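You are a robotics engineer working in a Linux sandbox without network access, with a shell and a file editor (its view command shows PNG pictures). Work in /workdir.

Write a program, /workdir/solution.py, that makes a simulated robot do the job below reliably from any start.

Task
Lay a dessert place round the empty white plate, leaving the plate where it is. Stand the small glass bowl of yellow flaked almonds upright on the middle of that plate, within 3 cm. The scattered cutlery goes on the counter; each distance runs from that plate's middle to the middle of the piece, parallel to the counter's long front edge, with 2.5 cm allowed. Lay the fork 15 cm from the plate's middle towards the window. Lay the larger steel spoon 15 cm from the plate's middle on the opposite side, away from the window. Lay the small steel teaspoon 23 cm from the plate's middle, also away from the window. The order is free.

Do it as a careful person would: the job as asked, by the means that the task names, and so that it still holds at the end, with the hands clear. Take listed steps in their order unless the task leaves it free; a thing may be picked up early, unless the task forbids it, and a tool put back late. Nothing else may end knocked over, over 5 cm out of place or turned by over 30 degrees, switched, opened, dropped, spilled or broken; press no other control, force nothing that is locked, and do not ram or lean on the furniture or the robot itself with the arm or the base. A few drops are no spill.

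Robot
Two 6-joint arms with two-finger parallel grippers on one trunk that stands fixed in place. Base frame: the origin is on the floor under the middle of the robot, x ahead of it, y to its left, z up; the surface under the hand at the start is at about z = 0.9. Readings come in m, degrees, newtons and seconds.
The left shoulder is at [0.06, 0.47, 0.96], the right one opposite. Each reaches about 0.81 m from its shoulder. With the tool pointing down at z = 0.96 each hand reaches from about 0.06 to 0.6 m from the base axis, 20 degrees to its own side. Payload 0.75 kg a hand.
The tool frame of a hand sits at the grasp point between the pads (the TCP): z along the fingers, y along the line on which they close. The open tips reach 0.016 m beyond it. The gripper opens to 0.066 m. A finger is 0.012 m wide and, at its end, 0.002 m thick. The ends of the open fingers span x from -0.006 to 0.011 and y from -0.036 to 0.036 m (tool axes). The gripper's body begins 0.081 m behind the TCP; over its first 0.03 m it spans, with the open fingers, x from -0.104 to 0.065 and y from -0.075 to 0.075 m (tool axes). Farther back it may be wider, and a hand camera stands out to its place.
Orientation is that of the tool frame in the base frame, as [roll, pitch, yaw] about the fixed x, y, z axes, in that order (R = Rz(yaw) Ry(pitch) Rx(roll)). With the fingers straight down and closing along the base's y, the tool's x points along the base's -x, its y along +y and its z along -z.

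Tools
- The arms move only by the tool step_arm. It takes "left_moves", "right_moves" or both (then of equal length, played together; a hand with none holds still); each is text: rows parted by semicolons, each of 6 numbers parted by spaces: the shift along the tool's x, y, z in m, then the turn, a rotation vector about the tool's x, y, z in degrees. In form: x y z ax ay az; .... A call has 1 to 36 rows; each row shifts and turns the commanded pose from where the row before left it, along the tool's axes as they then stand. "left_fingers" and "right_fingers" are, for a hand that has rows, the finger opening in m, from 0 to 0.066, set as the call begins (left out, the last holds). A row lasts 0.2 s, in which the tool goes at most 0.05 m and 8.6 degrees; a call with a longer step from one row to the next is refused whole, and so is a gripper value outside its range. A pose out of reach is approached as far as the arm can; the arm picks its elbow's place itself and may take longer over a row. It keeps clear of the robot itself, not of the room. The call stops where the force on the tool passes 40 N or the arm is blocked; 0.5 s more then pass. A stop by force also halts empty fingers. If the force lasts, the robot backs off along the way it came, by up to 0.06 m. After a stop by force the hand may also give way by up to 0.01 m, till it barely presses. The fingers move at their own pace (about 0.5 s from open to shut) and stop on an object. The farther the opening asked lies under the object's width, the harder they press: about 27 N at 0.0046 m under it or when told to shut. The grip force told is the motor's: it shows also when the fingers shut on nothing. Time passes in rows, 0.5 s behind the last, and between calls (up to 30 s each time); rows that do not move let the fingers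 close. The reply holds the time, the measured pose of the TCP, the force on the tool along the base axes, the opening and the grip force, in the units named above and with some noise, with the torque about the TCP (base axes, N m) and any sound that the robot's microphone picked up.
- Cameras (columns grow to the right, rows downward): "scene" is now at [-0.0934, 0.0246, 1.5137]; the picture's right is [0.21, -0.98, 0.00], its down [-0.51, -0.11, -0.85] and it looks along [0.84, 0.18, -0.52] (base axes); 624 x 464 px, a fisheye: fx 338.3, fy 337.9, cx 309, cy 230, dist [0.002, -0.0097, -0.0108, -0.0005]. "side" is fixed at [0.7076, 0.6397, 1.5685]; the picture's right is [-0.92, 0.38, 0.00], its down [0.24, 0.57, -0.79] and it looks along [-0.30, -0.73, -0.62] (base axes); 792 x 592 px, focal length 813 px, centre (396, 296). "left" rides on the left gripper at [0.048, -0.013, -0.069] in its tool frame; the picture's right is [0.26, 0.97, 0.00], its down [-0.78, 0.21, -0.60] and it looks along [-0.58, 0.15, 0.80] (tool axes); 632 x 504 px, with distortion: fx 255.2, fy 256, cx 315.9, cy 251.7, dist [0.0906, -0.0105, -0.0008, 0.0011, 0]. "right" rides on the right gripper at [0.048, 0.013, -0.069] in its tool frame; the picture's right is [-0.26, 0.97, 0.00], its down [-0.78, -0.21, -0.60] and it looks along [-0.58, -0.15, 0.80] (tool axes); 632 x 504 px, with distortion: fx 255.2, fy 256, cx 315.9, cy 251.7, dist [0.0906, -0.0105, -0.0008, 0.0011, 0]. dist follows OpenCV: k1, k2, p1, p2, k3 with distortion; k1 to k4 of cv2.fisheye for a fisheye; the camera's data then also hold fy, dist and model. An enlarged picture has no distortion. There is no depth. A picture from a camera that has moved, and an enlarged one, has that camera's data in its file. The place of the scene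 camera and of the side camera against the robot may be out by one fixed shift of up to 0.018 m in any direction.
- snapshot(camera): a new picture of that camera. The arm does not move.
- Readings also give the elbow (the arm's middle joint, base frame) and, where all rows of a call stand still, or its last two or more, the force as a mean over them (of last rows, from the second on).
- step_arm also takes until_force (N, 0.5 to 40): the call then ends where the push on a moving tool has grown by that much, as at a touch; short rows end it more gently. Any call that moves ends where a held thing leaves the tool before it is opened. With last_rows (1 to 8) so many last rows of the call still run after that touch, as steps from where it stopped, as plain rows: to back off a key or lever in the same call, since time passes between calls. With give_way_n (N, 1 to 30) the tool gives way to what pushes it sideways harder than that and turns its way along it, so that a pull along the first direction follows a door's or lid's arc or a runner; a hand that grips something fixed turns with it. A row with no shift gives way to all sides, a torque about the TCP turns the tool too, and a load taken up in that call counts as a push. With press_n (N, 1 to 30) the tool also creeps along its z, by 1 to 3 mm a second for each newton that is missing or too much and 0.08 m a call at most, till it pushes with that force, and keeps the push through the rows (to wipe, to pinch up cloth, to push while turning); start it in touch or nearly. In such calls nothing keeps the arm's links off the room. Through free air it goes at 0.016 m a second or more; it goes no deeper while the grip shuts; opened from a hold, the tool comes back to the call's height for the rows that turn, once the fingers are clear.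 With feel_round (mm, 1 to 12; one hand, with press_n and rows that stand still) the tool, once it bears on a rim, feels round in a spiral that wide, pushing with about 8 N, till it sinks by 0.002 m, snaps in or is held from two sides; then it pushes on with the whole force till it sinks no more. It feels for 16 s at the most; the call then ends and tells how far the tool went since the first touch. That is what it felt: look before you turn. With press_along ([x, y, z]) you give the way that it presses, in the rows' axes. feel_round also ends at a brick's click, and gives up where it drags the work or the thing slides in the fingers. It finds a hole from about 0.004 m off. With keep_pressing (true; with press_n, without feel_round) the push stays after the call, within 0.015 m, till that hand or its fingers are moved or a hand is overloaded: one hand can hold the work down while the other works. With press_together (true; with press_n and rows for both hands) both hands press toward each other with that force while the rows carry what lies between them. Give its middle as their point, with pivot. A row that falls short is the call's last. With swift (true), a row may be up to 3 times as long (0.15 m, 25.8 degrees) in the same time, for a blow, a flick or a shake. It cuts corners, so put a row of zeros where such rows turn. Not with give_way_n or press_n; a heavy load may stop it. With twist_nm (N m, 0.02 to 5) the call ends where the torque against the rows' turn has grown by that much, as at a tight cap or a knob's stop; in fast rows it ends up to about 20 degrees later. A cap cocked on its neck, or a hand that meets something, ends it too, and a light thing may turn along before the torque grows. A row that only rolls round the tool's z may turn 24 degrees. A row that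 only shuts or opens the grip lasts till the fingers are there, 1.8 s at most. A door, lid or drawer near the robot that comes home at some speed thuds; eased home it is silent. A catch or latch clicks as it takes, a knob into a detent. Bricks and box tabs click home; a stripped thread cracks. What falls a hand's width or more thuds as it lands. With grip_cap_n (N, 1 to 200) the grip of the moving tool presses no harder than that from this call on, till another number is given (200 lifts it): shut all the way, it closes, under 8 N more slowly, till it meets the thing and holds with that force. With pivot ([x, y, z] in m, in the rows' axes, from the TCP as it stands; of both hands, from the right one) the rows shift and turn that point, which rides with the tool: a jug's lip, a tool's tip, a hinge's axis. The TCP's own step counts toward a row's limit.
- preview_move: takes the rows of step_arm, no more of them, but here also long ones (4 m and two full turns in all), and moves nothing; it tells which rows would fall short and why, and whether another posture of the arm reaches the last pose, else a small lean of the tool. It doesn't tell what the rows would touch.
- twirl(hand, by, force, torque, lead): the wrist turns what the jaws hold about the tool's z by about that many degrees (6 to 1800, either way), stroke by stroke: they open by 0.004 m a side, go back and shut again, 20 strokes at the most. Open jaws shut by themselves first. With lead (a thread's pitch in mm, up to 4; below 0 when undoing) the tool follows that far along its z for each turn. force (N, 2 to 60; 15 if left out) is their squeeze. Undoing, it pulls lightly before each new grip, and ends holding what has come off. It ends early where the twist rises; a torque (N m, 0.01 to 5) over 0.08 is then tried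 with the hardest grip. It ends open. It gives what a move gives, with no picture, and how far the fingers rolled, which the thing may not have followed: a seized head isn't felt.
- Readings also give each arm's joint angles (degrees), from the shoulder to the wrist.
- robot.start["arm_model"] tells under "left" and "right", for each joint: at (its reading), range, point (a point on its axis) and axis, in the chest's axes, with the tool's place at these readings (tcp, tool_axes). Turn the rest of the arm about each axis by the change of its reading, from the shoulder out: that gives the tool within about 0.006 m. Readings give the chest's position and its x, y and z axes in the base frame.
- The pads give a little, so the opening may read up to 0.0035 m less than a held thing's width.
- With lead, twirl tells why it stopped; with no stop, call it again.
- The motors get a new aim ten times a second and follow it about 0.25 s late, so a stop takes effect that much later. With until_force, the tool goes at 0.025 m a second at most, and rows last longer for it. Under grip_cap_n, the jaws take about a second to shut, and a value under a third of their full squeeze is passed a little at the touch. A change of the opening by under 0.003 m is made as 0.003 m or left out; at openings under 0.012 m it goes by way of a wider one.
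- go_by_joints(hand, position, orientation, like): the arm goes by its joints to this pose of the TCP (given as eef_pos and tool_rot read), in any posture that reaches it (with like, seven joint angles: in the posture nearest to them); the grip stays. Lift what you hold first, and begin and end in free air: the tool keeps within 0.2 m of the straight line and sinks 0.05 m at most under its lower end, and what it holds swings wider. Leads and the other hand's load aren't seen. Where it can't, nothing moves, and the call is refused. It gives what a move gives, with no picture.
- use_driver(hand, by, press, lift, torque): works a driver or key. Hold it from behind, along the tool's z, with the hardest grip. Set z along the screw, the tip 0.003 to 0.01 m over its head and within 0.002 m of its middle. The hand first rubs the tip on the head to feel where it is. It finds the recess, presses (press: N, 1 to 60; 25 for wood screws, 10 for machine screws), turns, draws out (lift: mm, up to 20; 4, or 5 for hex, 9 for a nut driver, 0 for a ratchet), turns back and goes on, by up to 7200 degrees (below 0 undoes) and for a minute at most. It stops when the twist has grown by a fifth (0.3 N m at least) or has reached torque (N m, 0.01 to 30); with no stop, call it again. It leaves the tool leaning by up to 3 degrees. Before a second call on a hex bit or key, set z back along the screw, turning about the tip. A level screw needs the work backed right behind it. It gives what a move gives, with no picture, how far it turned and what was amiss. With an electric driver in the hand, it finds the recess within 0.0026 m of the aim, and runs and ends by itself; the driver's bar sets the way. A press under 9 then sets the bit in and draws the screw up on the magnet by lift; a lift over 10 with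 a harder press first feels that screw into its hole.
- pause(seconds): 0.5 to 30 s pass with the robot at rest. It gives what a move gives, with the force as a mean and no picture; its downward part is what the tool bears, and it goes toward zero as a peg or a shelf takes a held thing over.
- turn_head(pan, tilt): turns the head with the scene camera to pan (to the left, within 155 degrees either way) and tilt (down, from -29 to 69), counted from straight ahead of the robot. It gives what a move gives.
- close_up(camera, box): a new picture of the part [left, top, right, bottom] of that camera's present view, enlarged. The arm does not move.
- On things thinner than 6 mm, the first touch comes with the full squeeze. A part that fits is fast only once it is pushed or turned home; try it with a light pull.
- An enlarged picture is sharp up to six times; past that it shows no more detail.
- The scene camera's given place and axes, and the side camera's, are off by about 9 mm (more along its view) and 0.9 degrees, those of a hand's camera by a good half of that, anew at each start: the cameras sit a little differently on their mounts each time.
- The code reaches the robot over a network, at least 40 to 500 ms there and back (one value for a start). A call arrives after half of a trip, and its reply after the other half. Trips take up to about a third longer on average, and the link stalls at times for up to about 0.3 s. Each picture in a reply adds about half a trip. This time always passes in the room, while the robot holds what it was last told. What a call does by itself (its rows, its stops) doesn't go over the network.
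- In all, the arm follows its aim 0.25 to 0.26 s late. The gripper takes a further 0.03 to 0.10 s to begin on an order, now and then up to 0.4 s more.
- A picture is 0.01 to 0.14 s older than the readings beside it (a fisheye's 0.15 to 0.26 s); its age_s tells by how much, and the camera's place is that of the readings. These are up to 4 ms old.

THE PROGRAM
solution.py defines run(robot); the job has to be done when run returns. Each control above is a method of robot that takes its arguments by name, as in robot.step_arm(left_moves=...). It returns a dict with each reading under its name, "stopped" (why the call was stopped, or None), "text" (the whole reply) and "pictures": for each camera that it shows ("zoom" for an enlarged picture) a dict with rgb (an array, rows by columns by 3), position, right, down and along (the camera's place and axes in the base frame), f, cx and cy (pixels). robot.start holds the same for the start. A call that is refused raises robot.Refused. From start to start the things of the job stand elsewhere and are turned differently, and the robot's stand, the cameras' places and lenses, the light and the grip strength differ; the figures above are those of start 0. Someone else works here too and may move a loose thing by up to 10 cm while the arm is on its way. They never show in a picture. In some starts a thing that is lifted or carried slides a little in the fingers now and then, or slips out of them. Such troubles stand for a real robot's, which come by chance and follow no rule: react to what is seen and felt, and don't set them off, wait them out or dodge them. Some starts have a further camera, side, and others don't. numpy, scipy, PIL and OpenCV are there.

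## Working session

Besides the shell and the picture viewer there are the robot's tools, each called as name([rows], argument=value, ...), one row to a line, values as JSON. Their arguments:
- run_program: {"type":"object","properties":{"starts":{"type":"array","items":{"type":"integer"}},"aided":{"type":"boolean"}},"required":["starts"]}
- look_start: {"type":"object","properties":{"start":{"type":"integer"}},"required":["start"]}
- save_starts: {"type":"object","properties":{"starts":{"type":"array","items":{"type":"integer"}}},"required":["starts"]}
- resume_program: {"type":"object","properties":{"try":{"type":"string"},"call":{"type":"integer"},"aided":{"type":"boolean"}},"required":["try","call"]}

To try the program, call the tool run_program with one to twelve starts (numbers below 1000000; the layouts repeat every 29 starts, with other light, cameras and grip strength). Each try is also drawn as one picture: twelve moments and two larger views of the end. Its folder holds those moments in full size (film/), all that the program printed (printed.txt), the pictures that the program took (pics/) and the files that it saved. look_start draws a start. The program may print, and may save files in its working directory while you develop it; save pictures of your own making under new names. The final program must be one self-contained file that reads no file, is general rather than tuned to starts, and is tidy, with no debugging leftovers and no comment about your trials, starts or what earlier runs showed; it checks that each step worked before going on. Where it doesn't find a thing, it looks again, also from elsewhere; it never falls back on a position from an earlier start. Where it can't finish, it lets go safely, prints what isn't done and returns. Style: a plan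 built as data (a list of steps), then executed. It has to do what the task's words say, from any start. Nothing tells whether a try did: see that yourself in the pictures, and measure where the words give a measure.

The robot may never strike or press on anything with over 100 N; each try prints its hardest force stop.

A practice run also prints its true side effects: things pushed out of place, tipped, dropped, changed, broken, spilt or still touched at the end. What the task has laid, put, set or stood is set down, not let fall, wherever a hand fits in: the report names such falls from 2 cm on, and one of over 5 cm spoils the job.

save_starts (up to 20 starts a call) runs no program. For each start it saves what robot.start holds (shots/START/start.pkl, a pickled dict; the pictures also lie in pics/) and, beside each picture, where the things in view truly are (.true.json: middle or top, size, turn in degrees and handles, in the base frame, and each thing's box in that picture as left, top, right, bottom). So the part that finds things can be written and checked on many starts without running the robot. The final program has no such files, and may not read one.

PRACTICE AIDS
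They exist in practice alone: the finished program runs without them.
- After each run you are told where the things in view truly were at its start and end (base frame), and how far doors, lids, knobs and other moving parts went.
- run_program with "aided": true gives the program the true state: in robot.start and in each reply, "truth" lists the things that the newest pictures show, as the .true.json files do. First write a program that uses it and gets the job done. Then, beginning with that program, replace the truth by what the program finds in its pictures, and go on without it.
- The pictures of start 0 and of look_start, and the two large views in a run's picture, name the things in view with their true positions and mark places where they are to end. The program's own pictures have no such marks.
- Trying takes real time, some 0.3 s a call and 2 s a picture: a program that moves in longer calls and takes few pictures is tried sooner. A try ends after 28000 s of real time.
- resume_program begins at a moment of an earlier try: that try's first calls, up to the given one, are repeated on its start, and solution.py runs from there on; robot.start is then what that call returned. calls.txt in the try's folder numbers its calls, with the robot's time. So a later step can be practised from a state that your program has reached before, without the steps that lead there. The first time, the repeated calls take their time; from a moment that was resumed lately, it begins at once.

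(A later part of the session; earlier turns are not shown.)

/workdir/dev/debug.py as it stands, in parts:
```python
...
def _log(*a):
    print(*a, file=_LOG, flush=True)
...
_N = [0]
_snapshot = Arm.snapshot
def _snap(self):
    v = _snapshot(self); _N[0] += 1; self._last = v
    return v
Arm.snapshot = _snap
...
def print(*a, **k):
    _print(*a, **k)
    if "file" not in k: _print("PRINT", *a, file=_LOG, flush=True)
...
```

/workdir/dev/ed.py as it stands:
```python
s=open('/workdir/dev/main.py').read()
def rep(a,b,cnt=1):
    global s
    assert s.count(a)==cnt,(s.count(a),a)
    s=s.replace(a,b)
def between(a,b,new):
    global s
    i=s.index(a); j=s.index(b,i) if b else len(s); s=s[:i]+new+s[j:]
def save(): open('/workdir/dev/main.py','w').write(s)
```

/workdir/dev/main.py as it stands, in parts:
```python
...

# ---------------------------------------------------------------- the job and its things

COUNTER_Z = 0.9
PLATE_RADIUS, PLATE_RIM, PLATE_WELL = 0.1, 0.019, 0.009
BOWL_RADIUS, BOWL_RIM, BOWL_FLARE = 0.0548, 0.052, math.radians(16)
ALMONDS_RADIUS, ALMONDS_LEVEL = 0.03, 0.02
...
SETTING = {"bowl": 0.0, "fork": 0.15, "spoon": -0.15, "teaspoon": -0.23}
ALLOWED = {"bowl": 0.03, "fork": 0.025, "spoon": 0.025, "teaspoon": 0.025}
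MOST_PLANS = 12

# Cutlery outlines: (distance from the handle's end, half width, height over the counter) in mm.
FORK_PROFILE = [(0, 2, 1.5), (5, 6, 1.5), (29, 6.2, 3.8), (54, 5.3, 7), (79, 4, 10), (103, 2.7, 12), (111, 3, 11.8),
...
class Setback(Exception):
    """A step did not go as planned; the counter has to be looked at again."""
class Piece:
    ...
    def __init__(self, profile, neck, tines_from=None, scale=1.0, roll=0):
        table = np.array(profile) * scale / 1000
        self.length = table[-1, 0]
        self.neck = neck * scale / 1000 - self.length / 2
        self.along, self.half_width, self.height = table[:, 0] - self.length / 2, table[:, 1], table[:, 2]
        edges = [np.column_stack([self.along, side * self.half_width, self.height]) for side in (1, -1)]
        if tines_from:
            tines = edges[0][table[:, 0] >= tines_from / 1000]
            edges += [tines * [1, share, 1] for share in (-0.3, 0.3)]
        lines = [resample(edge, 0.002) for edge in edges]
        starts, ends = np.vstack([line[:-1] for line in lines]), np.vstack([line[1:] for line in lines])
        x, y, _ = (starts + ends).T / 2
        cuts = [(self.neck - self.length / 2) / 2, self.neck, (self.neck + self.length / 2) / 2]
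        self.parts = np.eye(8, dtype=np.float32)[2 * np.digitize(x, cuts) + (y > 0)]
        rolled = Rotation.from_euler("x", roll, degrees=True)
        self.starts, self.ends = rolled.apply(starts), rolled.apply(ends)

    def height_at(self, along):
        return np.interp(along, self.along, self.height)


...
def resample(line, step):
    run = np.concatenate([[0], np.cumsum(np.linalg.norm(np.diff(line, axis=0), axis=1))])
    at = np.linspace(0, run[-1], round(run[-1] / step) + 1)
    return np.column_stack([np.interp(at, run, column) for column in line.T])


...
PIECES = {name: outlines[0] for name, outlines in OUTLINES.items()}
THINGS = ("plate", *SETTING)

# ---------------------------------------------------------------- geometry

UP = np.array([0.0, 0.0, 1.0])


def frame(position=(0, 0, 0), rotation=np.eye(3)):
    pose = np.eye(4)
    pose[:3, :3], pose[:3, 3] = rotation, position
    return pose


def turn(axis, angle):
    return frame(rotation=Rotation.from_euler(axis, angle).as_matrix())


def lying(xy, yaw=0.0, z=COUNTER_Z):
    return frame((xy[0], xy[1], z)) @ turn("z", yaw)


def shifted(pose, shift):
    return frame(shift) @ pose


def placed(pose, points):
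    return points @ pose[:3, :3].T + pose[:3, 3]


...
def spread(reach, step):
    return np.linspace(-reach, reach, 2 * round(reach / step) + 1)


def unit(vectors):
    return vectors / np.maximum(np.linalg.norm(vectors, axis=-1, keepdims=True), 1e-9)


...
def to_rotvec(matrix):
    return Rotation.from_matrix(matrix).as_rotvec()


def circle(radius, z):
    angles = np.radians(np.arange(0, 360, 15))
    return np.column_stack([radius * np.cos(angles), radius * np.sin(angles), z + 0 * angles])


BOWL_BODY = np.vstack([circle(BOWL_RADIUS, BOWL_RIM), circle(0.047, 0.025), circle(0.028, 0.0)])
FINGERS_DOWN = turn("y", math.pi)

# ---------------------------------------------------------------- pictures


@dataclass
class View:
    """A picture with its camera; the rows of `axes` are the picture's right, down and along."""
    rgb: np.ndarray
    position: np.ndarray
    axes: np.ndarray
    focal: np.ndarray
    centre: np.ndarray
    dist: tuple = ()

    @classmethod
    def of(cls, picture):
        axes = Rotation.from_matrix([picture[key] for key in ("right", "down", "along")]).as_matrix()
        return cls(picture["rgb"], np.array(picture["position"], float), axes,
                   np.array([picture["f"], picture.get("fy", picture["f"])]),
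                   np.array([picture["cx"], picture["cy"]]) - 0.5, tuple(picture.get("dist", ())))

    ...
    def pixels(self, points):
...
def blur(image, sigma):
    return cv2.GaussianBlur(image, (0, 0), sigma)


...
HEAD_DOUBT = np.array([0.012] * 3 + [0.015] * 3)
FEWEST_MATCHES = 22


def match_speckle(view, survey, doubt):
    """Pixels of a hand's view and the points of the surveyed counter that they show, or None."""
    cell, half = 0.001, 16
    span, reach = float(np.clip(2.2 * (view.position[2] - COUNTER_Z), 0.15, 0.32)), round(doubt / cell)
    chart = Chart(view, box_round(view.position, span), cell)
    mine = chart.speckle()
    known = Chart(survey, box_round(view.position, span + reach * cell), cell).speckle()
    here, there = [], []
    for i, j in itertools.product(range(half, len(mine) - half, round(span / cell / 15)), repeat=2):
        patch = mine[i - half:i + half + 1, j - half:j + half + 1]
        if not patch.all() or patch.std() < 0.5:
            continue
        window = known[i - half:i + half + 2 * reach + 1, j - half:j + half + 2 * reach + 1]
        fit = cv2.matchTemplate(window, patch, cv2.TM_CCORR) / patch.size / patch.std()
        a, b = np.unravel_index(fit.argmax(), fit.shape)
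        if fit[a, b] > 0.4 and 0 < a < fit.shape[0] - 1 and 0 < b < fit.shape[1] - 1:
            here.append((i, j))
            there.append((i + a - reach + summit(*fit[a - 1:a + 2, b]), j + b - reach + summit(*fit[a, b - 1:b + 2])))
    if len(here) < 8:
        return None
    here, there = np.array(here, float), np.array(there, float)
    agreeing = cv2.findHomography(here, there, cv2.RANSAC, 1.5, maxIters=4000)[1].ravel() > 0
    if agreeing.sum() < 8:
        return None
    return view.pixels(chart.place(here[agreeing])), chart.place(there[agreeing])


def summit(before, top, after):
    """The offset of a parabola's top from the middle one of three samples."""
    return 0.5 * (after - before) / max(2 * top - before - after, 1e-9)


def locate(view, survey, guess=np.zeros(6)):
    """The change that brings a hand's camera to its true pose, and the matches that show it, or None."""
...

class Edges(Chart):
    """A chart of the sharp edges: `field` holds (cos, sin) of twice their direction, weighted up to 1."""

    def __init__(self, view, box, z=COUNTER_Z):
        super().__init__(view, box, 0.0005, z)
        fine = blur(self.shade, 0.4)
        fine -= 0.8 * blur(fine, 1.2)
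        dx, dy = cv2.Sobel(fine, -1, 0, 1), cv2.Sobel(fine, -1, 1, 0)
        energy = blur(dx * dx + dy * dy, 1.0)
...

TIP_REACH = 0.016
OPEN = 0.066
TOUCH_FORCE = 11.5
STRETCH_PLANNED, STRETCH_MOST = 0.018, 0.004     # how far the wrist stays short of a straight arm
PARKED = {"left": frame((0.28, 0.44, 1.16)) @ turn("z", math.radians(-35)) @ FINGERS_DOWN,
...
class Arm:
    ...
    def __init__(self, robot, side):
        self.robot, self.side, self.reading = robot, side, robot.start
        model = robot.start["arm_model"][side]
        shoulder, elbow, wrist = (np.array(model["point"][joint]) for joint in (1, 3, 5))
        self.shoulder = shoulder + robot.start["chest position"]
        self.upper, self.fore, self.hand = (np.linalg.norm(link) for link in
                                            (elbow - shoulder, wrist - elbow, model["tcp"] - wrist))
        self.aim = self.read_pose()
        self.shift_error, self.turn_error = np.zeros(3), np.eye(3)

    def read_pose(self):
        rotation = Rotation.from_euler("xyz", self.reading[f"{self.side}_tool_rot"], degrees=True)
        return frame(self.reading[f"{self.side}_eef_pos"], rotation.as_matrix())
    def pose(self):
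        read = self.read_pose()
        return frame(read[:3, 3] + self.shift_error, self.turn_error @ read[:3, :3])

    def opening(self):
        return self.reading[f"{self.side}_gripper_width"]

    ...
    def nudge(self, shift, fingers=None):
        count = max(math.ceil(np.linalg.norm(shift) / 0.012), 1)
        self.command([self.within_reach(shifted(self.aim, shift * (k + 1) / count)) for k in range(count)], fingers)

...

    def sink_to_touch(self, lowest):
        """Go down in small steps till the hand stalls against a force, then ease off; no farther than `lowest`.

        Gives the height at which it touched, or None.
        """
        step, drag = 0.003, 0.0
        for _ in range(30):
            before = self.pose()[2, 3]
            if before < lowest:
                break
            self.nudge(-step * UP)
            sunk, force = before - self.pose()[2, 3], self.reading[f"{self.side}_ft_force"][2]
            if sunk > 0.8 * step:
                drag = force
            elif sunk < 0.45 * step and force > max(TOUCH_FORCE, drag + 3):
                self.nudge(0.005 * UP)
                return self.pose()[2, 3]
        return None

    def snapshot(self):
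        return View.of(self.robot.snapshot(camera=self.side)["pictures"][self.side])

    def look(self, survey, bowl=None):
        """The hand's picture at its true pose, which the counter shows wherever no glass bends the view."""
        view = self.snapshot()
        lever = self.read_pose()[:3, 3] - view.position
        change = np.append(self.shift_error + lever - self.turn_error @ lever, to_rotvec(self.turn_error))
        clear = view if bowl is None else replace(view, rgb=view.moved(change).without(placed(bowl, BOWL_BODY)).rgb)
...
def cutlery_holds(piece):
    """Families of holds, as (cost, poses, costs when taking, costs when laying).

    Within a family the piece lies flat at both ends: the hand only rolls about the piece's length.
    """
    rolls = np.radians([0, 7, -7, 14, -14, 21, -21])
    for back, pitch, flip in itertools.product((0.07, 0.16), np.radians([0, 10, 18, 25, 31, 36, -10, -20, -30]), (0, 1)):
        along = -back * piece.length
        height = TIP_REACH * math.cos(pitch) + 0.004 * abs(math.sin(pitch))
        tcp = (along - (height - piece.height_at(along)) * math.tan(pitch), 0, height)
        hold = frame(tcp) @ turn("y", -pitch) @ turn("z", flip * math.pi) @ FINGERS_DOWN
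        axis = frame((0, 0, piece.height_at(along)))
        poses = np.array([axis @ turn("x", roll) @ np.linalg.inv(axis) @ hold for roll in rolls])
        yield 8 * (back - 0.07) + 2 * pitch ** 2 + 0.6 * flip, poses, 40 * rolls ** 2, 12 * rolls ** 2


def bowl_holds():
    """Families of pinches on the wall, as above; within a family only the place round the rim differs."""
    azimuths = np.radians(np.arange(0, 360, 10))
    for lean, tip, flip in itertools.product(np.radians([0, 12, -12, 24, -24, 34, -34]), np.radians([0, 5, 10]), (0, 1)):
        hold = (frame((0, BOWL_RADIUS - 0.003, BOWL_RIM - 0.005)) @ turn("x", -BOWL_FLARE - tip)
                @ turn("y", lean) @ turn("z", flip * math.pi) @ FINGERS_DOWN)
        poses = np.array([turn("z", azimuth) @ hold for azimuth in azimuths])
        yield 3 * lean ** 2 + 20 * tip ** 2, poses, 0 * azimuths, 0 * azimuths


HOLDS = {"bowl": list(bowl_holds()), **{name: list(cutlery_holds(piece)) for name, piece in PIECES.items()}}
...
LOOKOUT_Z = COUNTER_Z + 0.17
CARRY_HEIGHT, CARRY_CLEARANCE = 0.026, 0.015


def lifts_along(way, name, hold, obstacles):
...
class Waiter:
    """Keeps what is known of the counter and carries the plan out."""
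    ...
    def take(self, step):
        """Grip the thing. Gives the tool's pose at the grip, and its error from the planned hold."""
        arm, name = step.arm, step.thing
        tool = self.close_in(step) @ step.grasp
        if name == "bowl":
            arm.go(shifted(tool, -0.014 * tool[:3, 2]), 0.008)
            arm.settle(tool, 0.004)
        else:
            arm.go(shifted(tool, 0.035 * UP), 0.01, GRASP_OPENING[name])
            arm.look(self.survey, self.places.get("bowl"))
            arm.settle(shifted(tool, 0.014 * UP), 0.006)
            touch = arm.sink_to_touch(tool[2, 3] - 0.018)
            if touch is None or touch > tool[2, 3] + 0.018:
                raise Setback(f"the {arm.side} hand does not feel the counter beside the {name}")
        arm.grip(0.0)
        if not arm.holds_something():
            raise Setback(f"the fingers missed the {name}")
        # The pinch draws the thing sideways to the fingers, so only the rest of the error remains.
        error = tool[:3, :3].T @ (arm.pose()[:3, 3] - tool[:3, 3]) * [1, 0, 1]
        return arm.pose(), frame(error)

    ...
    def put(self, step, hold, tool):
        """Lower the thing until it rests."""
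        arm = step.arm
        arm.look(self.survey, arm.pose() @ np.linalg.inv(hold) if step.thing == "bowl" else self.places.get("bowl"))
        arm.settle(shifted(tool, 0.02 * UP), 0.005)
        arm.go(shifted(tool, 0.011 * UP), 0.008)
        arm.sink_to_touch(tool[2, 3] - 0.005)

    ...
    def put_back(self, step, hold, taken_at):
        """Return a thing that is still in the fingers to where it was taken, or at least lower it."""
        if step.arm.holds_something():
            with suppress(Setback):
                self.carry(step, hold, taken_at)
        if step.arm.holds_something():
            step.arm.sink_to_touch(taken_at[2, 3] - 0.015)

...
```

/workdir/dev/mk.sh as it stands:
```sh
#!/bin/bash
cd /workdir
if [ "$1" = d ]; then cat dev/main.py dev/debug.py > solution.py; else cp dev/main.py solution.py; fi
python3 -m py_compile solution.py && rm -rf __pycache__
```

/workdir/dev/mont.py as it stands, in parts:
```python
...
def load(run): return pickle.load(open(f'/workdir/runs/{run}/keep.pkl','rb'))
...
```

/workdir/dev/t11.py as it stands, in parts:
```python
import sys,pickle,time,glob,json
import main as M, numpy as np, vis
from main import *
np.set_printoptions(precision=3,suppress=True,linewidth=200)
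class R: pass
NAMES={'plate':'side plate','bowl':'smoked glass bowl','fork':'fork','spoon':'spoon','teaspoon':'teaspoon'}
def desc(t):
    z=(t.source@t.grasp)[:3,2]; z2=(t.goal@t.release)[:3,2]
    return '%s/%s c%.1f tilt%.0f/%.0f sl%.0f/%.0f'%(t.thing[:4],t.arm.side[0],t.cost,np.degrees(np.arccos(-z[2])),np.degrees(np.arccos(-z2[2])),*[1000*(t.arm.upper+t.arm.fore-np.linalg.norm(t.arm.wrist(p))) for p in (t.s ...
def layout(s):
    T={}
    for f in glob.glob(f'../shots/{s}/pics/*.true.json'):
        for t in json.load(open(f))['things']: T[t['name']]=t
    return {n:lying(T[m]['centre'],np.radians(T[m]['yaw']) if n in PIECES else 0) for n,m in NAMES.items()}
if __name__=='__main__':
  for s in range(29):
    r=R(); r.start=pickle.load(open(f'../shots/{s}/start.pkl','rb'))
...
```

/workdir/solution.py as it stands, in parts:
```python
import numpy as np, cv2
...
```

```bash
cd /workdir/dev; cat > /tmp/e.py <<'E'
import sys; sys.path.insert(0,'/workdir/dev')
from ed import *
rep("PLATE_RADIUS, PLATE_RIM, PLATE_WELL = 0.1, 0.019, 0.009","PLATE_RADIUS, PLATE_RIM, PLATE_WELL = 0.1, 0.019, 0.007")
rep('''        rolled = Rotation.from_euler("x", roll, degrees=True)
        self.starts, self.ends = rolled.apply(starts), rolled.apply(ends)
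''','''        rolled = turn("x", math.radians(roll))
        rolled[1, 3] = -rolled[1, 2] * self.height_at(-GRIP_SPOTS[0] * self.length)
        self.starts, self.ends = placed(rolled, starts), placed(rolled, ends)
''')
# geometry has to precede the outlines now
i=s_index=None
import ed
s=ed.s
a=s.index("# ---------------------------------------------------------------- geometry"); b=s.index("BOWL_BODY = ")
c=s.index("# ---------------------------------------------------------------- pictures")
geo=s[a:b]; tail=s[b:c]
s=s[:a]+s[c:]
s=s.replace("# ---------------------------------------------------------------- the job and its things", geo+"# ---------------------------------------------------------------- the job and its things")
s=s.replace('THINGS = ("plate", *SETTING)\n','THINGS = ("plate", *SETTING)\nBOWL_BODY = np.vstack([circle(BOWL_RADIUS, BOWL_RIM), circle(0.047, 0.025), circle(0.028, 0.0)])\n')
s=s.replace("def lying(xy, yaw=0.0, z=COUNTER_Z):","def lying(xy, yaw=0.0, z=COUNTER_Z):")
s=s.replace("COUNTER_Z = 0.9\n","").replace("UP = np.array([0.0, 0.0, 1.0])\n","COUNTER_Z = 0.9\nUP = np.array([0.0, 0.0, 1.0])\n")
s=s.replace("OPEN = 0.066\n",'OPEN = 0.066\nFINGERS_DOWN = turn("y", math.pi)\n')
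ed.s=s
rep('''MOST_PLANS = 12
''','''MOST_PLANS = 12
GRIP_SPOTS = (0.07, 0.16)       # how far behind its middle a piece may be pinched, as a share of its length
''')
rep("for back, pitch, flip in itertools.product((0.07, 0.16), np.radians([0, 10, 18, 25, 31, 36, -10, -20, -30]), (0, 1)):",
    "for back, pitch, flip in itertools.product(GRIP_SPOTS, np.radians([0, 10, 18, 25, 31, 36, -10, -20, -30]), (0, 1)):")
rep('''        height = TIP_REACH * math.cos(pitch) + 0.004 * abs(math.sin(pitch))
        tcp = (along - (height - piece.height_at(along)) * math.tan(pitch), 0, height)
        hold = frame(tcp) @ turn("y", -pitch) @ turn("z", flip * math.pi) @ FINGERS_DOWN
''','''        hold = turn("y", -pitch) @ turn("z", flip * math.pi) @ FINGERS_DOWN
        tip = placed(hold, FINGER_OUTLINE[1:3])
        lowest = tip[:, 2].min()
        rise = lowest + piece.height_at(along) - tip[:, 2].mean()
        hold = shifted(hold, (along - tip[:, 0].mean() + rise * math.tan(pitch), 0, -lowest))
''')
rep("yield 8 * (back - 0.07) + 2","yield 8 * (back - GRIP_SPOTS[0]) + 2")
rep('''FEWEST_MATCHES = 22

''','''FEWEST_MATCHES = 22
TIP_REACH = 0.016
# The end of a finger as its hand's camera sees it: corners in the tool frame, with y counted from the pad.
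FINGER_OUTLINE = np.array([(0.0128, 0.0127, -0.0053), (0.0094, 0, TIP_REACH), (-0.0009, 0, TIP_REACH),
                           (-0.0091, 0.0022, -0.0075)])
FINGERS_FIT = 0.75


@dataclass
class Sighting:
    score: float
    pose: np.ndarray


def best_of(sightings):
    return max(sightings, key=lambda sighting: sighting.score, default=None)


def find_mount(view, opening):
    """The shift that puts the dark fingers where a picture shows them; the view's pose is in the tool frame."""
    line = resample(FINGER_OUTLINE + [0, opening / 2, 0], 0.0012)
    outlines = np.array([line, line[::-1] * [1, -1, 1]])
    runs = unit(np.diff(view.pixels(outlines), axis=1)).reshape(-1, 2)
    outward = np.column_stack([-runs[:, 1], runs[:, 0]])
    points = (outlines[:, 1:] + outlines[:, :-1]).reshape(-1, 3) / 2
    shade, best = np.log(view.rgb.mean(2, dtype=np.float32) + 12), np.zeros(3)
    for reach, step, sigma in ((0.0195, 0.0015, 2.0), (0.002, 0.0002, 1.0)):
        shifts = best + np.array(list(itertools.product(spread(reach, step), repeat=3)))
        slope = np.dstack([cv2.Sobel(blur(shade, sigma), -1, *order) for order in ((1, 0), (0, 1))])
        slope /= np.sqrt((slope ** 2).sum(2, keepdims=True) + 0.15 ** 2)
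        at = view.pixels(points - shifts[:, None]).astype(np.float32)
        scores = (cv2.remap(slope, at, None, cv2.INTER_LINEAR) * outward).sum(2).mean(1)
        best = shifts[scores.argmax()]
    return Sighting(scores.max(), frame(best))

''')
rep('''@dataclass
class Sighting:
    score: float
    pose: np.ndarray


def best_of(sightings):
    return max(sightings, key=lambda sighting: sighting.score, default=None)


class Edges''','''class Edges''')
rep("TIP_REACH = 0.016\nOPEN","OPEN")
rep('''        self.shift_error, self.turn_error = np.zeros(3), np.eye(3)

    def read_pose''','''        self.shift_error, self.turn_error = np.zeros(3), np.eye(3)
        self.mount = Sighting(FINGERS_FIT, frame())

    def read_pose''')
rep('''    def snapshot(self):
        return View.of(self.robot.snapshot(camera=self.side)["pictures"][self.side])
''','''    def snapshot(self):
        """A picture from the hand, set right for the way in which its camera sits on the mount."""
        view, tool = View.of(self.robot.snapshot(camera=self.side)["pictures"][self.side]), self.read_pose()
        if self.mount.score < 0.93 and self.opening() > OPEN - 0.002:
            own = replace(view, position=placed(np.linalg.inv(tool), view.position), axes=view.axes @ tool[:3, :3])
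            self.mount = best_of([self.mount, find_mount(own, self.opening())])
        return replace(view, position=view.position + tool[:3, :3] @ self.mount.pose[:3, 3])
''')
rep('''    def sink_to_touch(self, lowest):
        """Go down in small steps till the hand stalls against a force, then ease off; no farther than `lowest`.

        Gives the height at which it touched, or None.
        """
        step, drag = 0.003, 0.0
        for _ in range(30):
            before = self.pose()[2, 3]
            if before < lowest:
                break
            self.nudge(-step * UP)
            sunk, force = before - self.pose()[2, 3], self.reading[f"{self.side}_ft_force"][2]
            if sunk > 0.8 * step:
''','''    def sink_to_touch(self, lowest):
        """Go down towards the point `lowest` in small steps till the hand stalls against a force, then ease off.

        Gives the height at which it touched, or None.
        """
        step, drag, force = 0.003, 0.0, 0.0
        for _ in range(30):
            ahead = lowest - self.pose()[:3, 3]
            if ahead[2] > 0:
                break
            self.nudge(np.append(np.clip(0.5 * ahead[:2], -0.0015, 0.0015) * (force < 0.7 * TOUCH_FORCE), -step))
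            sunk, force = lowest[2] - ahead[2] - self.pose()[2, 3], self.reading[f"{self.side}_ft_force"][2]
            if sunk > 0.8 * step:
''')
rep("arm.sink_to_touch(tool[2, 3] - 0.018)","arm.sink_to_touch(tool[:3, 3] - 0.018 * UP)")
rep("arm.sink_to_touch(tool[2, 3] - 0.005)","arm.sink_to_touch(tool[:3, 3] - 0.005 * UP)")
rep("step.arm.sink_to_touch(taken_at[2, 3] - 0.015)","step.arm.sink_to_touch(np.append(step.arm.pose()[:2, 3], taken_at[2, 3] - 0.015))")
rep('''            raise Setback(f"the fingers missed the {name}")
''','''            raise Setback(f"the fingers missed the {name}")
        if name in PIECES and arm.opening() < ON_EDGE:
            raise Setback(f"the {name} has rolled on to its edge in the fingers")
''')
rep('''CARRY_HEIGHT, CARRY_CLEARANCE = 0.026, 0.015
''','''CARRY_HEIGHT, CARRY_CLEARANCE = 0.026, 0.015
ON_EDGE = 0.003       # a handle that leaves the fingers less open than this is held by its faces
''')
save()
s=open('/workdir/dev/debug.py').read()
s=s.replace('''    v = _snapshot(self); _N[0] += 1; self._last = v
''','''    m = self.mount; v = _snapshot(self); _N[0] += 1; self._last = v
    if m is not self.mount: _log("   MOUNT", self.side, round(self.mount.score, 2), self.mount.pose[:3, 3] * 1000)
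''')
s+='''
_take = Waiter.take
def _tk(self, step):
    r = _take(self, step); _log("   TAKEN", step.thing, "error", (_TOOL[0][:3, :3].T @ (r[0][:3, 3] - _TOOL[0][:3, 3])) * 1000, "dz %.1f" % (1000 * (r[0][2, 3] - _TOOL[0][2, 3])),
        "rot", np.degrees(to_rotvec(_TOOL[0][:3, :3].T @ r[0][:3, :3])), "w%.1f" % (1000 * step.arm.opening())); return r
Waiter.take = _tk
_close_in = Waiter.close_in
_TOOL = [None]
def _ci(self, step):
    r = _close_in(self, step); _TOOL[0] = r @ step.grasp; return r
Waiter.close_in = _ci
'''
open('/workdir/dev/debug.py','w').write(s)
E
python3 /tmp/e.py; sed -n 1,135p main.py; cat > /tmp/a.py <<'E'
import sys,pickle,time; sys.path.insert(0,'/workdir/dev')
from main import *
V,m=pickle.load(open('/tmp/fv.pkl','rb')); m,off=pickle.load(open('/tmp/fm.pkl','rb'))
t=time.time(); R=[find_mount(v,w) for s,side,v,w in V]; print((time.time()-t)/58)
print(np.round([r.score for r in R],2)); d=np.array([r.pose[:3,3] for r in R])-off; print(np.abs(d*1000).max(1).round(1)); print(R[33].pose[:3,3])
for c,p,_,_ in HOLDS['spoon'][:18]: print(round(c,2),(p[0][:3,3]*1000).round(1),(placed(p[0],FINGER_OUTLINE[1:3])*1000).round(1).tolist())
E
python3 /tmp/a.py
```

```text
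"""Lay a dessert place round the white plate.

The head camera surveys the counter in enlarged pictures, and the things are found by their outlines.
A plan, a list of transfers, is built from that and carried out, with a new survey after each transfer.
The joint readings are too rough for thin cutlery, so each hand finds its true pose by matching the
counter's speckle in its own camera against the survey, and finds the last millimetres by touch.

Poses are 4 x 4 matrices in the base frame; lengths are in metres and angles in radians.
"""
import itertools
import math
from contextlib import suppress
from dataclasses import dataclass, replace

import cv2
import numpy as np
from scipy import ndimage, optimize
from scipy.spatial.transform import Rotation

# ---------------------------------------------------------------- geometry

COUNTER_Z = 0.9
UP = np.array([0.0, 0.0, 1.0])


def frame(position=(0, 0, 0), rotation=np.eye(3)):
    pose = np.eye(4)
    pose[:3, :3], pose[:3, 3] = rotation, position
    return pose


def turn(axis, angle):
    return frame(rotation=Rotation.from_euler(axis, angle).as_matrix())


def lying(xy, yaw=0.0, z=COUNTER_Z):
    return frame((xy[0], xy[1], z)) @ turn("z", yaw)


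def shifted(pose, shift):
    return frame(shift) @ pose


def placed(pose, points):
    return points @ pose[:3, :3].T + pose[:3, 3]


def yaw_of(pose):
    return math.atan2(pose[1, 0], pose[0, 0])


def apart(a, b):
    return float(np.linalg.norm(a[:2, 3] - b[:2, 3]))


def wrapped(angle):
    return (angle + math.pi) % (2 * math.pi) - math.pi


def spread(reach, step):
    return np.linspace(-reach, reach, 2 * round(reach / step) + 1)


def unit(vectors):
    return vectors / np.maximum(np.linalg.norm(vectors, axis=-1, keepdims=True), 1e-9)


def from_rotvec(vector):
    return Rotation.from_rotvec(vector).as_matrix()


def to_rotvec(matrix):
    return Rotation.from_matrix(matrix).as_rotvec()


def circle(radius, z):
    angles = np.radians(np.arange(0, 360, 15))
    return np.column_stack([radius * np.cos(angles), radius * np.sin(angles), z + 0 * angles])


# ---------------------------------------------------------------- the job and its things

PLATE_RADIUS, PLATE_RIM, PLATE_WELL = 0.1, 0.019, 0.007
BOWL_RADIUS, BOWL_RIM, BOWL_FLARE = 0.0548, 0.052, math.radians(16)
ALMONDS_RADIUS, ALMONDS_LEVEL = 0.03, 0.02

# Distance from the plate's middle along the front edge. The window is at the counter's left end (+).
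SETTING = {"bowl": 0.0, "fork": 0.15, "spoon": -0.15, "teaspoon": -0.23}
ALLOWED = {"bowl": 0.03, "fork": 0.025, "spoon": 0.025, "teaspoon": 0.025}
MOST_PLANS = 12
GRIP_SPOTS = (0.07, 0.16)       # how far behind its middle a piece may be pinched, as a share of its length

# Cutlery outlines: (distance from the handle's end, half width, height over the counter) in mm.
FORK_PROFILE = [(0, 2, 1.5), (5, 6, 1.5), (29, 6.2, 3.8), (54, 5.3, 7), (79, 4, 10), (103, 2.7, 12), (111, 3, 11.8),
                (119, 6, 11), (128, 10, 9.3), (138, 12, 6.4), (148, 12.2, 3.8), (156, 11.5, 3), (163, 11.2, 4.3),
                (173, 11, 9), (195, 10.3, 21.5)]
SPOON_PROFILE = [(0, 2, 1.5), (5, 6, 1.5), (29, 6.4, 2.7), (54, 5.8, 6.4), (79, 4.5, 11), (104, 3.2, 15.5),
                 (119, 2.8, 17), (126, 3.5, 16.3), (129, 9, 16), (135, 14.5, 15.5), (144, 18.3, 15), (155, 19.5, 15),
                 (166, 18.2, 15), (177, 14, 15.3), (185, 8, 15.5), (189, 1, 15.6)]


class Setback(Exception):
    """A step did not go as planned; the counter has to be looked at again."""


class Piece:
    """The outline of a piece of cutlery about its middle, with x pointing from handle to head."""

    def __init__(self, profile, neck, tines_from=None, scale=1.0, roll=0):
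        table = np.array(profile) * scale / 1000
        self.length = table[-1, 0]
        self.neck = neck * scale / 1000 - self.length / 2
        self.along, self.half_width, self.height = table[:, 0] - self.length / 2, table[:, 1], table[:, 2]
        edges = [np.column_stack([self.along, side * self.half_width, self.height]) for side in (1, -1)]
        if tines_from:
            tines = edges[0][table[:, 0] >= tines_from / 1000]
            edges += [tines * [1, share, 1] for share in (-0.3, 0.3)]
        lines = [resample(edge, 0.002) for edge in edges]
        starts, ends = np.vstack([line[:-1] for line in lines]), np.vstack([line[1:] for line in lines])
        x, y, _ = (starts + ends).T / 2
        cuts = [(self.neck - self.length / 2) / 2, self.neck, (self.neck + self.length / 2) / 2]
        self.parts = np.eye(8, dtype=np.float32)[2 * np.digitize(x, cuts) + (y > 0)]
        rolled = turn("x", math.radians(roll))
        rolled[1, 3] = -rolled[1, 2] * self.height_at(-GRIP_SPOTS[0] * self.length)
        self.starts, self.ends = placed(rolled, starts), placed(rolled, ends)

    def height_at(self, along):
        return np.interp(along, self.along, self.height)


def turned_over(profile):
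    """The profile of a piece that has rolled over and rests on the top of its handle."""
    along, half_width, height = np.array(profile, float).T
    slope = np.max((height[1:] - height[0]) / along[1:])
    return np.column_stack([along, half_width, 2 * height[0] + slope * along - height])
0.32793892252034157
[0.99 0.97 0.99 0.98 0.97 0.96 0.99 0.95 0.99 0.98 0.96 0.97 0.99 0.98
 0.99 0.95 0.97 0.93 0.99 0.96 0.98 0.98 0.92 0.99 0.99 0.97 0.99 0.98
 0.94 0.98 0.99 0.98 0.99 0.96 0.96 0.99 0.98 0.94 0.99 0.99 0.99 0.99
 0.99 0.94 0.98 0.95 0.99 0.96 0.86 0.97 0.96 0.97 0.94 0.99 0.9  0.99
 0.99 0.98]
[ 0.5  0.7  0.3  0.8  0.3  0.6  0.4  0.4  0.7  0.7  1.1  0.1  0.6  0.2
  0.4  0.7  0.3  0.6  0.5  0.4  0.7  0.3  1.   0.8  0.5  1.3  0.2  0.3
  1.3  0.9  0.9  1.   0.7 11.6  0.4  0.6  0.2  0.7  0.4  0.8  0.3  0.6
  0.2  0.4  1.2  0.8  0.8  1.3  0.1  0.6  0.2  0.5  0.6  0.4  1.7  0.8
  0.3  0.4]
[ 0.0182  0.0043 -0.0178]
0.0 [-9.  0. 16.] [[-18.4, 0.0, 0.0], [-8.1, 0.0, 0.0]]
0.6 [-17.5   0.   16. ] [[-8.1, -0.0, 0.0], [-18.4, 0.0, 0.0]]
0.06 [-10.    0.   17.4] [[-16.4, 0.0, 0.0], [-6.3, 0.0, 1.8]]
0.66 [-18.3   0.   15.9] [[-6.3, -0.0, 1.8], [-16.4, 0.0, 0.0]]
0.2 [-10.9   0.   18.1] [[-14.9, 0.0, 0.0], [-5.1, 0.0, 3.2]]
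0.8 [-19.    0.   15.5] [[-5.1, -0.0, 3.2], [-14.9, 0.0, 0.0]]
0.38 [-11.8   0.   18.5] [[-13.6, 0.0, 0.0], [-4.3, 0.0, 4.4]]
0.98 [-19.5   0.   14.9] [[-4.3, -0.0, 4.4], [-13.6, 0.0, 0.0]]
0.59 [-12.6   0.   18.6] [[-12.4, 0.0, 0.0], [-3.6, 0.0, 5.3]]
1.19 [-19.9   0.   14.2] [[-3.6, -0.0, 5.3], [-12.4, 0.0, 0.0]]
0.79 [-13.1   0.   18.5] [[-11.3, 0.0, 0.0], [-3.0, 0.0, 6.1]]
1.39 [-20.    0.   13.5] [[-3.0, -0.0, 6.1], [-11.3, 0.0, 0.0]]
0.06 [-8.1  0.  15.9] [[-20.2, 0.0, 1.8], [-10.0, 0.0, 0.0]]
0.66 [-16.5   0.   17.4] [[-10.0, -0.0, 0.0], [-20.2, 0.0, 1.8]]
0.24 [-7.3  0.  15.3] [[-21.6, 0.0, 3.5], [-11.9, 0.0, 0.0]]
0.84 [-15.3   0.   18.3] [[-11.9, -0.0, 0.0], [-21.6, 0.0, 3.5]]
0.55 [-6.6  0.  14.3] [[-22.8, 0.0, 5.1], [-13.9, 0.0, 0.0]]
1.15 [-14.    0.   18.6] [[-13.9, -0.0, 0.0], [-22.8, 0.0, 5.2]]
```

```bash
cd /workdir/dev; cat > /tmp/e.py <<'E'
import sys; sys.path.insert(0,'/workdir/dev')
from ed import *
rep('''    for reach, step, sigma in ((0.0195, 0.0015, 2.0), (0.002, 0.0002, 1.0)):
        shifts = best + np.array(list(itertools.product(spread(reach, step), repeat=3)))
''','''    for reach, step, sigma in ((0.0144, 0.0012, 2.0), (0.0016, 0.0002, 1.0)):
        shifts = best + np.array(list(itertools.product(spread(reach, step), repeat=3))) * [1, 1, 2.5] @ view.axes
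''')
save()
E
python3 /tmp/e.py; python3 /tmp/a.py | head -12; python3 t11.py | tail -32; ./mk.sh d
```

```text
0.24477283296913938
[0.99 0.97 0.99 0.98 0.97 0.96 0.99 0.95 0.99 0.98 0.96 0.97 0.99 0.98
 0.99 0.95 0.97 0.94 0.99 0.96 0.98 0.98 0.92 0.99 0.99 0.96 0.99 0.98
 0.94 0.98 0.99 0.98 0.99 0.96 0.96 0.99 0.98 0.94 0.99 0.99 0.98 0.99
 0.99 0.94 0.98 0.95 0.99 0.95 0.86 0.97 0.96 0.97 0.94 0.99 0.9  0.99
 0.99 0.98]
[ 0.4  0.3  0.2  0.8  0.2  0.7  0.9  0.5  0.5  0.7  1.2  0.2  0.4  0.2
  0.3  0.8  0.7  0.3  0.5  0.5  0.9  0.3  1.4  0.6  0.9  1.   0.2  0.1
  0.9  1.1  1.1  0.9  0.8 11.7  0.2  0.9  0.2  0.9  0.1  0.7  0.1  0.7
  0.1  0.1  1.3  0.6  1.   1.3  0.1  0.5  0.2  0.6  0.6  0.2  0.6  0.4
  0.4  0.3]
[ 0.01820569  0.00441593 -0.0178556 ]
0 bowl/r c0.7 tilt24/24 sl27/160 | bowl/l c0.3 tilt21/21 sl43/56 | fork/l c0.0 tilt0/0 sl231/61 | spoo/r c0.6 tilt25/26 sl155/44 | teas/r c0.3 tilt10/10 sl271/36 0.3s
1 fork/l c0.0 tilt0/0 sl201/57 | bowl/r c0.7 tilt24/24 sl27/70 | bowl/l c0.1 tilt16/16 sl70/44 | spoo/r c0.8 tilt25/26 sl255/32 | teas/r c0.3 tilt18/18 sl120/48 0.5s
2 fork/l c0.2 tilt10/10 sl180/35 | bowl/r c1.4 tilt39/39 sl34/131 | bowl/l c0.5 tilt24/24 sl51/38 | spoo/r c1.0 tilt31/32 sl272/37 | teas/r c0.5 tilt18/19 sl145/44 1.0s
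3 bowl/r c2.0 tilt39/39 sl20/160 | bowl/l c0.1 tilt16/16 sl46/64 | fork/l c0.1 tilt0/0 sl235/99 | spoo/l c0.9 tilt18/18 sl33/39 | teas/r c3.1 tilt36/41 sl149/27 1.1s
4 bowl/r c0.4 tilt21/21 sl37/47 | bowl/l c0.1 tilt16/16 sl46/44 | fork/l c0.1 tilt10/10 sl192/68 | spoo/r c2.9 tilt36/38 sl218/25 | teas/r c1.1 tilt31/32 sl314/38 0.6s
5 bowl/r c2.3 tilt42/42 sl45/23 | fork/l c0.0 tilt0/0 sl164/102 | spoo/r c0.6 tilt18/19 sl109/35 | teas/r c0.2 tilt10/10 sl191/50 0.1s
6 bowl/r c1.8 tilt39/39 sl69/24 | fork/l c0.1 tilt10/10 sl252/49 | spoo/r c0.5 tilt25/25 sl220/41 | teas/r c0.2 tilt10/10 sl92/41 0.1s
7 bowl/r c1.2 tilt31/31 sl53/26 | fork/l c0.1 tilt10/10 sl59/63 | spoo/r c0.3 tilt18/18 sl183/43 | teas/r c0.2 tilt10/10 sl206/64 0.1s
8 bowl/r c0.7 tilt24/24 sl28/70 | bowl/l c0.2 tilt16/16 sl49/40 | fork/l c0.1 tilt10/10 sl239/64 | spoo/r c1.0 tilt31/32 sl276/44 | teas/r c0.4 tilt18/18 sl98/43 0.5s
9 bowl/r c2.3 tilt42/42 sl70/22 | fork/l c0.1 tilt10/10 sl106/59 | spoo/r c0.7 tilt25/26 sl282/45 | teas/r c0.3 tilt18/18 sl203/57 0.1s
10 bowl/r c1.3 tilt39/39 sl49/41 | fork/l c0.0 tilt0/0 sl195/60 | spoo/r c0.3 tilt18/18 sl238/43 | teas/r c0.1 tilt0/0 sl72/39 0.1s
11 bowl/r c0.8 tilt31/31 sl43/57 | fork/l c0.2 tilt10/10 sl241/37 | spoo/r c0.0 tilt0/0 sl85/55 | teas/r c0.1 tilt0/0 sl254/88 0.1s
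12 bowl/r c1.2 tilt31/31 sl24/142 | bowl/l c0.0 tilt16/16 sl47/67 | fork/l c0.0 tilt0/0 sl215/112 | spoo/l c0.9 tilt10/12 sl45/34 | teas/r c2.1 tilt36/38 sl210/31 1.9s
13 bowl/r c1.6 tilt39/39 sl60/28 | fork/l c0.0 tilt0/0 sl179/90 | spoo/r c0.5 tilt18/19 sl206/49 | teas/r c0.1 tilt10/10 sl212/62 0.1s
14 bowl/r c2.5 tilt42/42 sl70/20 | fork/l c0.0 tilt0/0 sl146/62 | spoo/r c0.7 tilt25/26 sl196/46 | teas/r c0.2 tilt10/10 sl187/38 0.1s
15 bowl/r c0.7 tilt24/24 sl27/180 | bowl/l c2.3 tilt42/42 sl23/131 | fork/l c0.0 tilt0/0 sl185/64 | spoo/r c1.1 tilt31/32 sl220/30 | teas/r c0.5 tilt18/18 sl239/33 0.4s
16 bowl/r c2.2 tilt42/42 sl45/25 | fork/l c0.1 tilt0/0 sl232/77 | spoo/r c0.6 tilt18/19 sl142/34 | teas/r c0.2 tilt10/10 sl277/46 0.1s
17 bowl/r c2.4 tilt42/42 sl70/21 | bowl/l c0.4 tilt24/24 sl259/40 | fork/l c0.1 tilt10/10 sl83/39 | spoo/r c1.0 tilt31/32 sl303/37 | teas/r c0.4 tilt18/19 sl295/45 0.3s
18 bowl/r c1.4 tilt39/39 sl69/34 | fork/l c0.1 tilt10/10 sl244/65 | spoo/r c0.4 tilt18/18 sl274/34 | teas/r c0.1 tilt10/10 sl168/55 0.1s
19 bowl/r c1.6 tilt39/39 sl60/28 | bowl/l c0.3 tilt21/21 sl178/41 | fork/l c0.1 tilt10/10 sl110/53 | spoo/r c0.8 tilt25/26 sl312/33 | teas/r c0.3 tilt18/18 sl180/44 0.3s
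20 bowl/r c0.5 tilt24/24 sl44/38 | fork/l c0.8 tilt25/26 sl280/34 | spoo/r c0.1 tilt10/10 sl228/39 | teas/r c0.1 tilt10/10 sl129/68 0.1s
21 bowl/r c1.4 tilt39/39 sl42/33 | fork/l c0.0 tilt0/0 sl182/42 | spoo/r c0.4 tilt18/18 sl230/33 | teas/r c0.2 tilt10/10 sl165/56 0.1s
22 bowl/r c0.8 tilt31/31 sl43/49 | fork/l c0.3 tilt18/18 sl192/48 | spoo/r c0.0 tilt0/0 sl212/43 | teas/r c0.1 tilt0/0 sl157/75 0.1s
23 bowl/r c2.1 tilt42/42 sl64/28 | fork/l c0.0 tilt0/0 sl216/59 | spoo/r c0.5 tilt25/25 sl263/38 | teas/r c0.2 tilt10/10 sl293/46 0.1s
24 bowl/r c0.4 tilt24/24 sl43/44 | fork/l c0.7 tilt25/26 sl204/44 | spoo/r c0.1 tilt10/10 sl240/53 | teas/r c0.0 tilt0/0 sl276/50 0.1s
25 bowl/r c2.3 tilt42/42 sl72/23 | bowl/l c0.3 tilt21/21 sl141/43 | fork/l c0.1 tilt10/10 sl214/52 | spoo/r c0.9 tilt31/32 sl271/39 | teas/r c0.4 tilt18/18 sl203/36 0.2s
26 bowl/r c0.3 tilt20/20 sl39/43 | fork/l c0.6 tilt25/26 sl149/46 | spoo/r c0.1 tilt0/0 sl221/42 | teas/r c0.1 tilt0/0 sl133/69 0.1s
27 bowl/r c1.4 tilt39/39 sl42/33 | fork/l c0.0 tilt0/0 sl208/51 | spoo/r c0.4 tilt18/18 sl264/34 | teas/r c0.2 tilt10/10 sl74/58 0.1s
28 bowl/r c0.4 tilt21/21 sl37/61 | bowl/l c0.1 tilt16/16 sl54/42 | fork/l c0.0 tilt0/0 sl201/49 | spoo/r c1.1 tilt31/32 sl191/33 | teas/r c0.5 tilt18/18 sl286/34 0.3s
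```

```bash
cd /workdir/dev; cat > /tmp/e.py <<'E'
import sys; sys.path.insert(0,'/workdir/dev')
from ed import *
rep('''@ turn("y", lean) @ turn("z", flip * math.pi) @ FINGERS_DOWN)''','''@ turn("y", lean) @ turn("z", flip * math.pi) @ FINGERS_DOWN @ frame((-0.003, 0, 0)))''')
save()
E
python3 /tmp/e.py; ./mk.sh d
```

```text
(no output)
```

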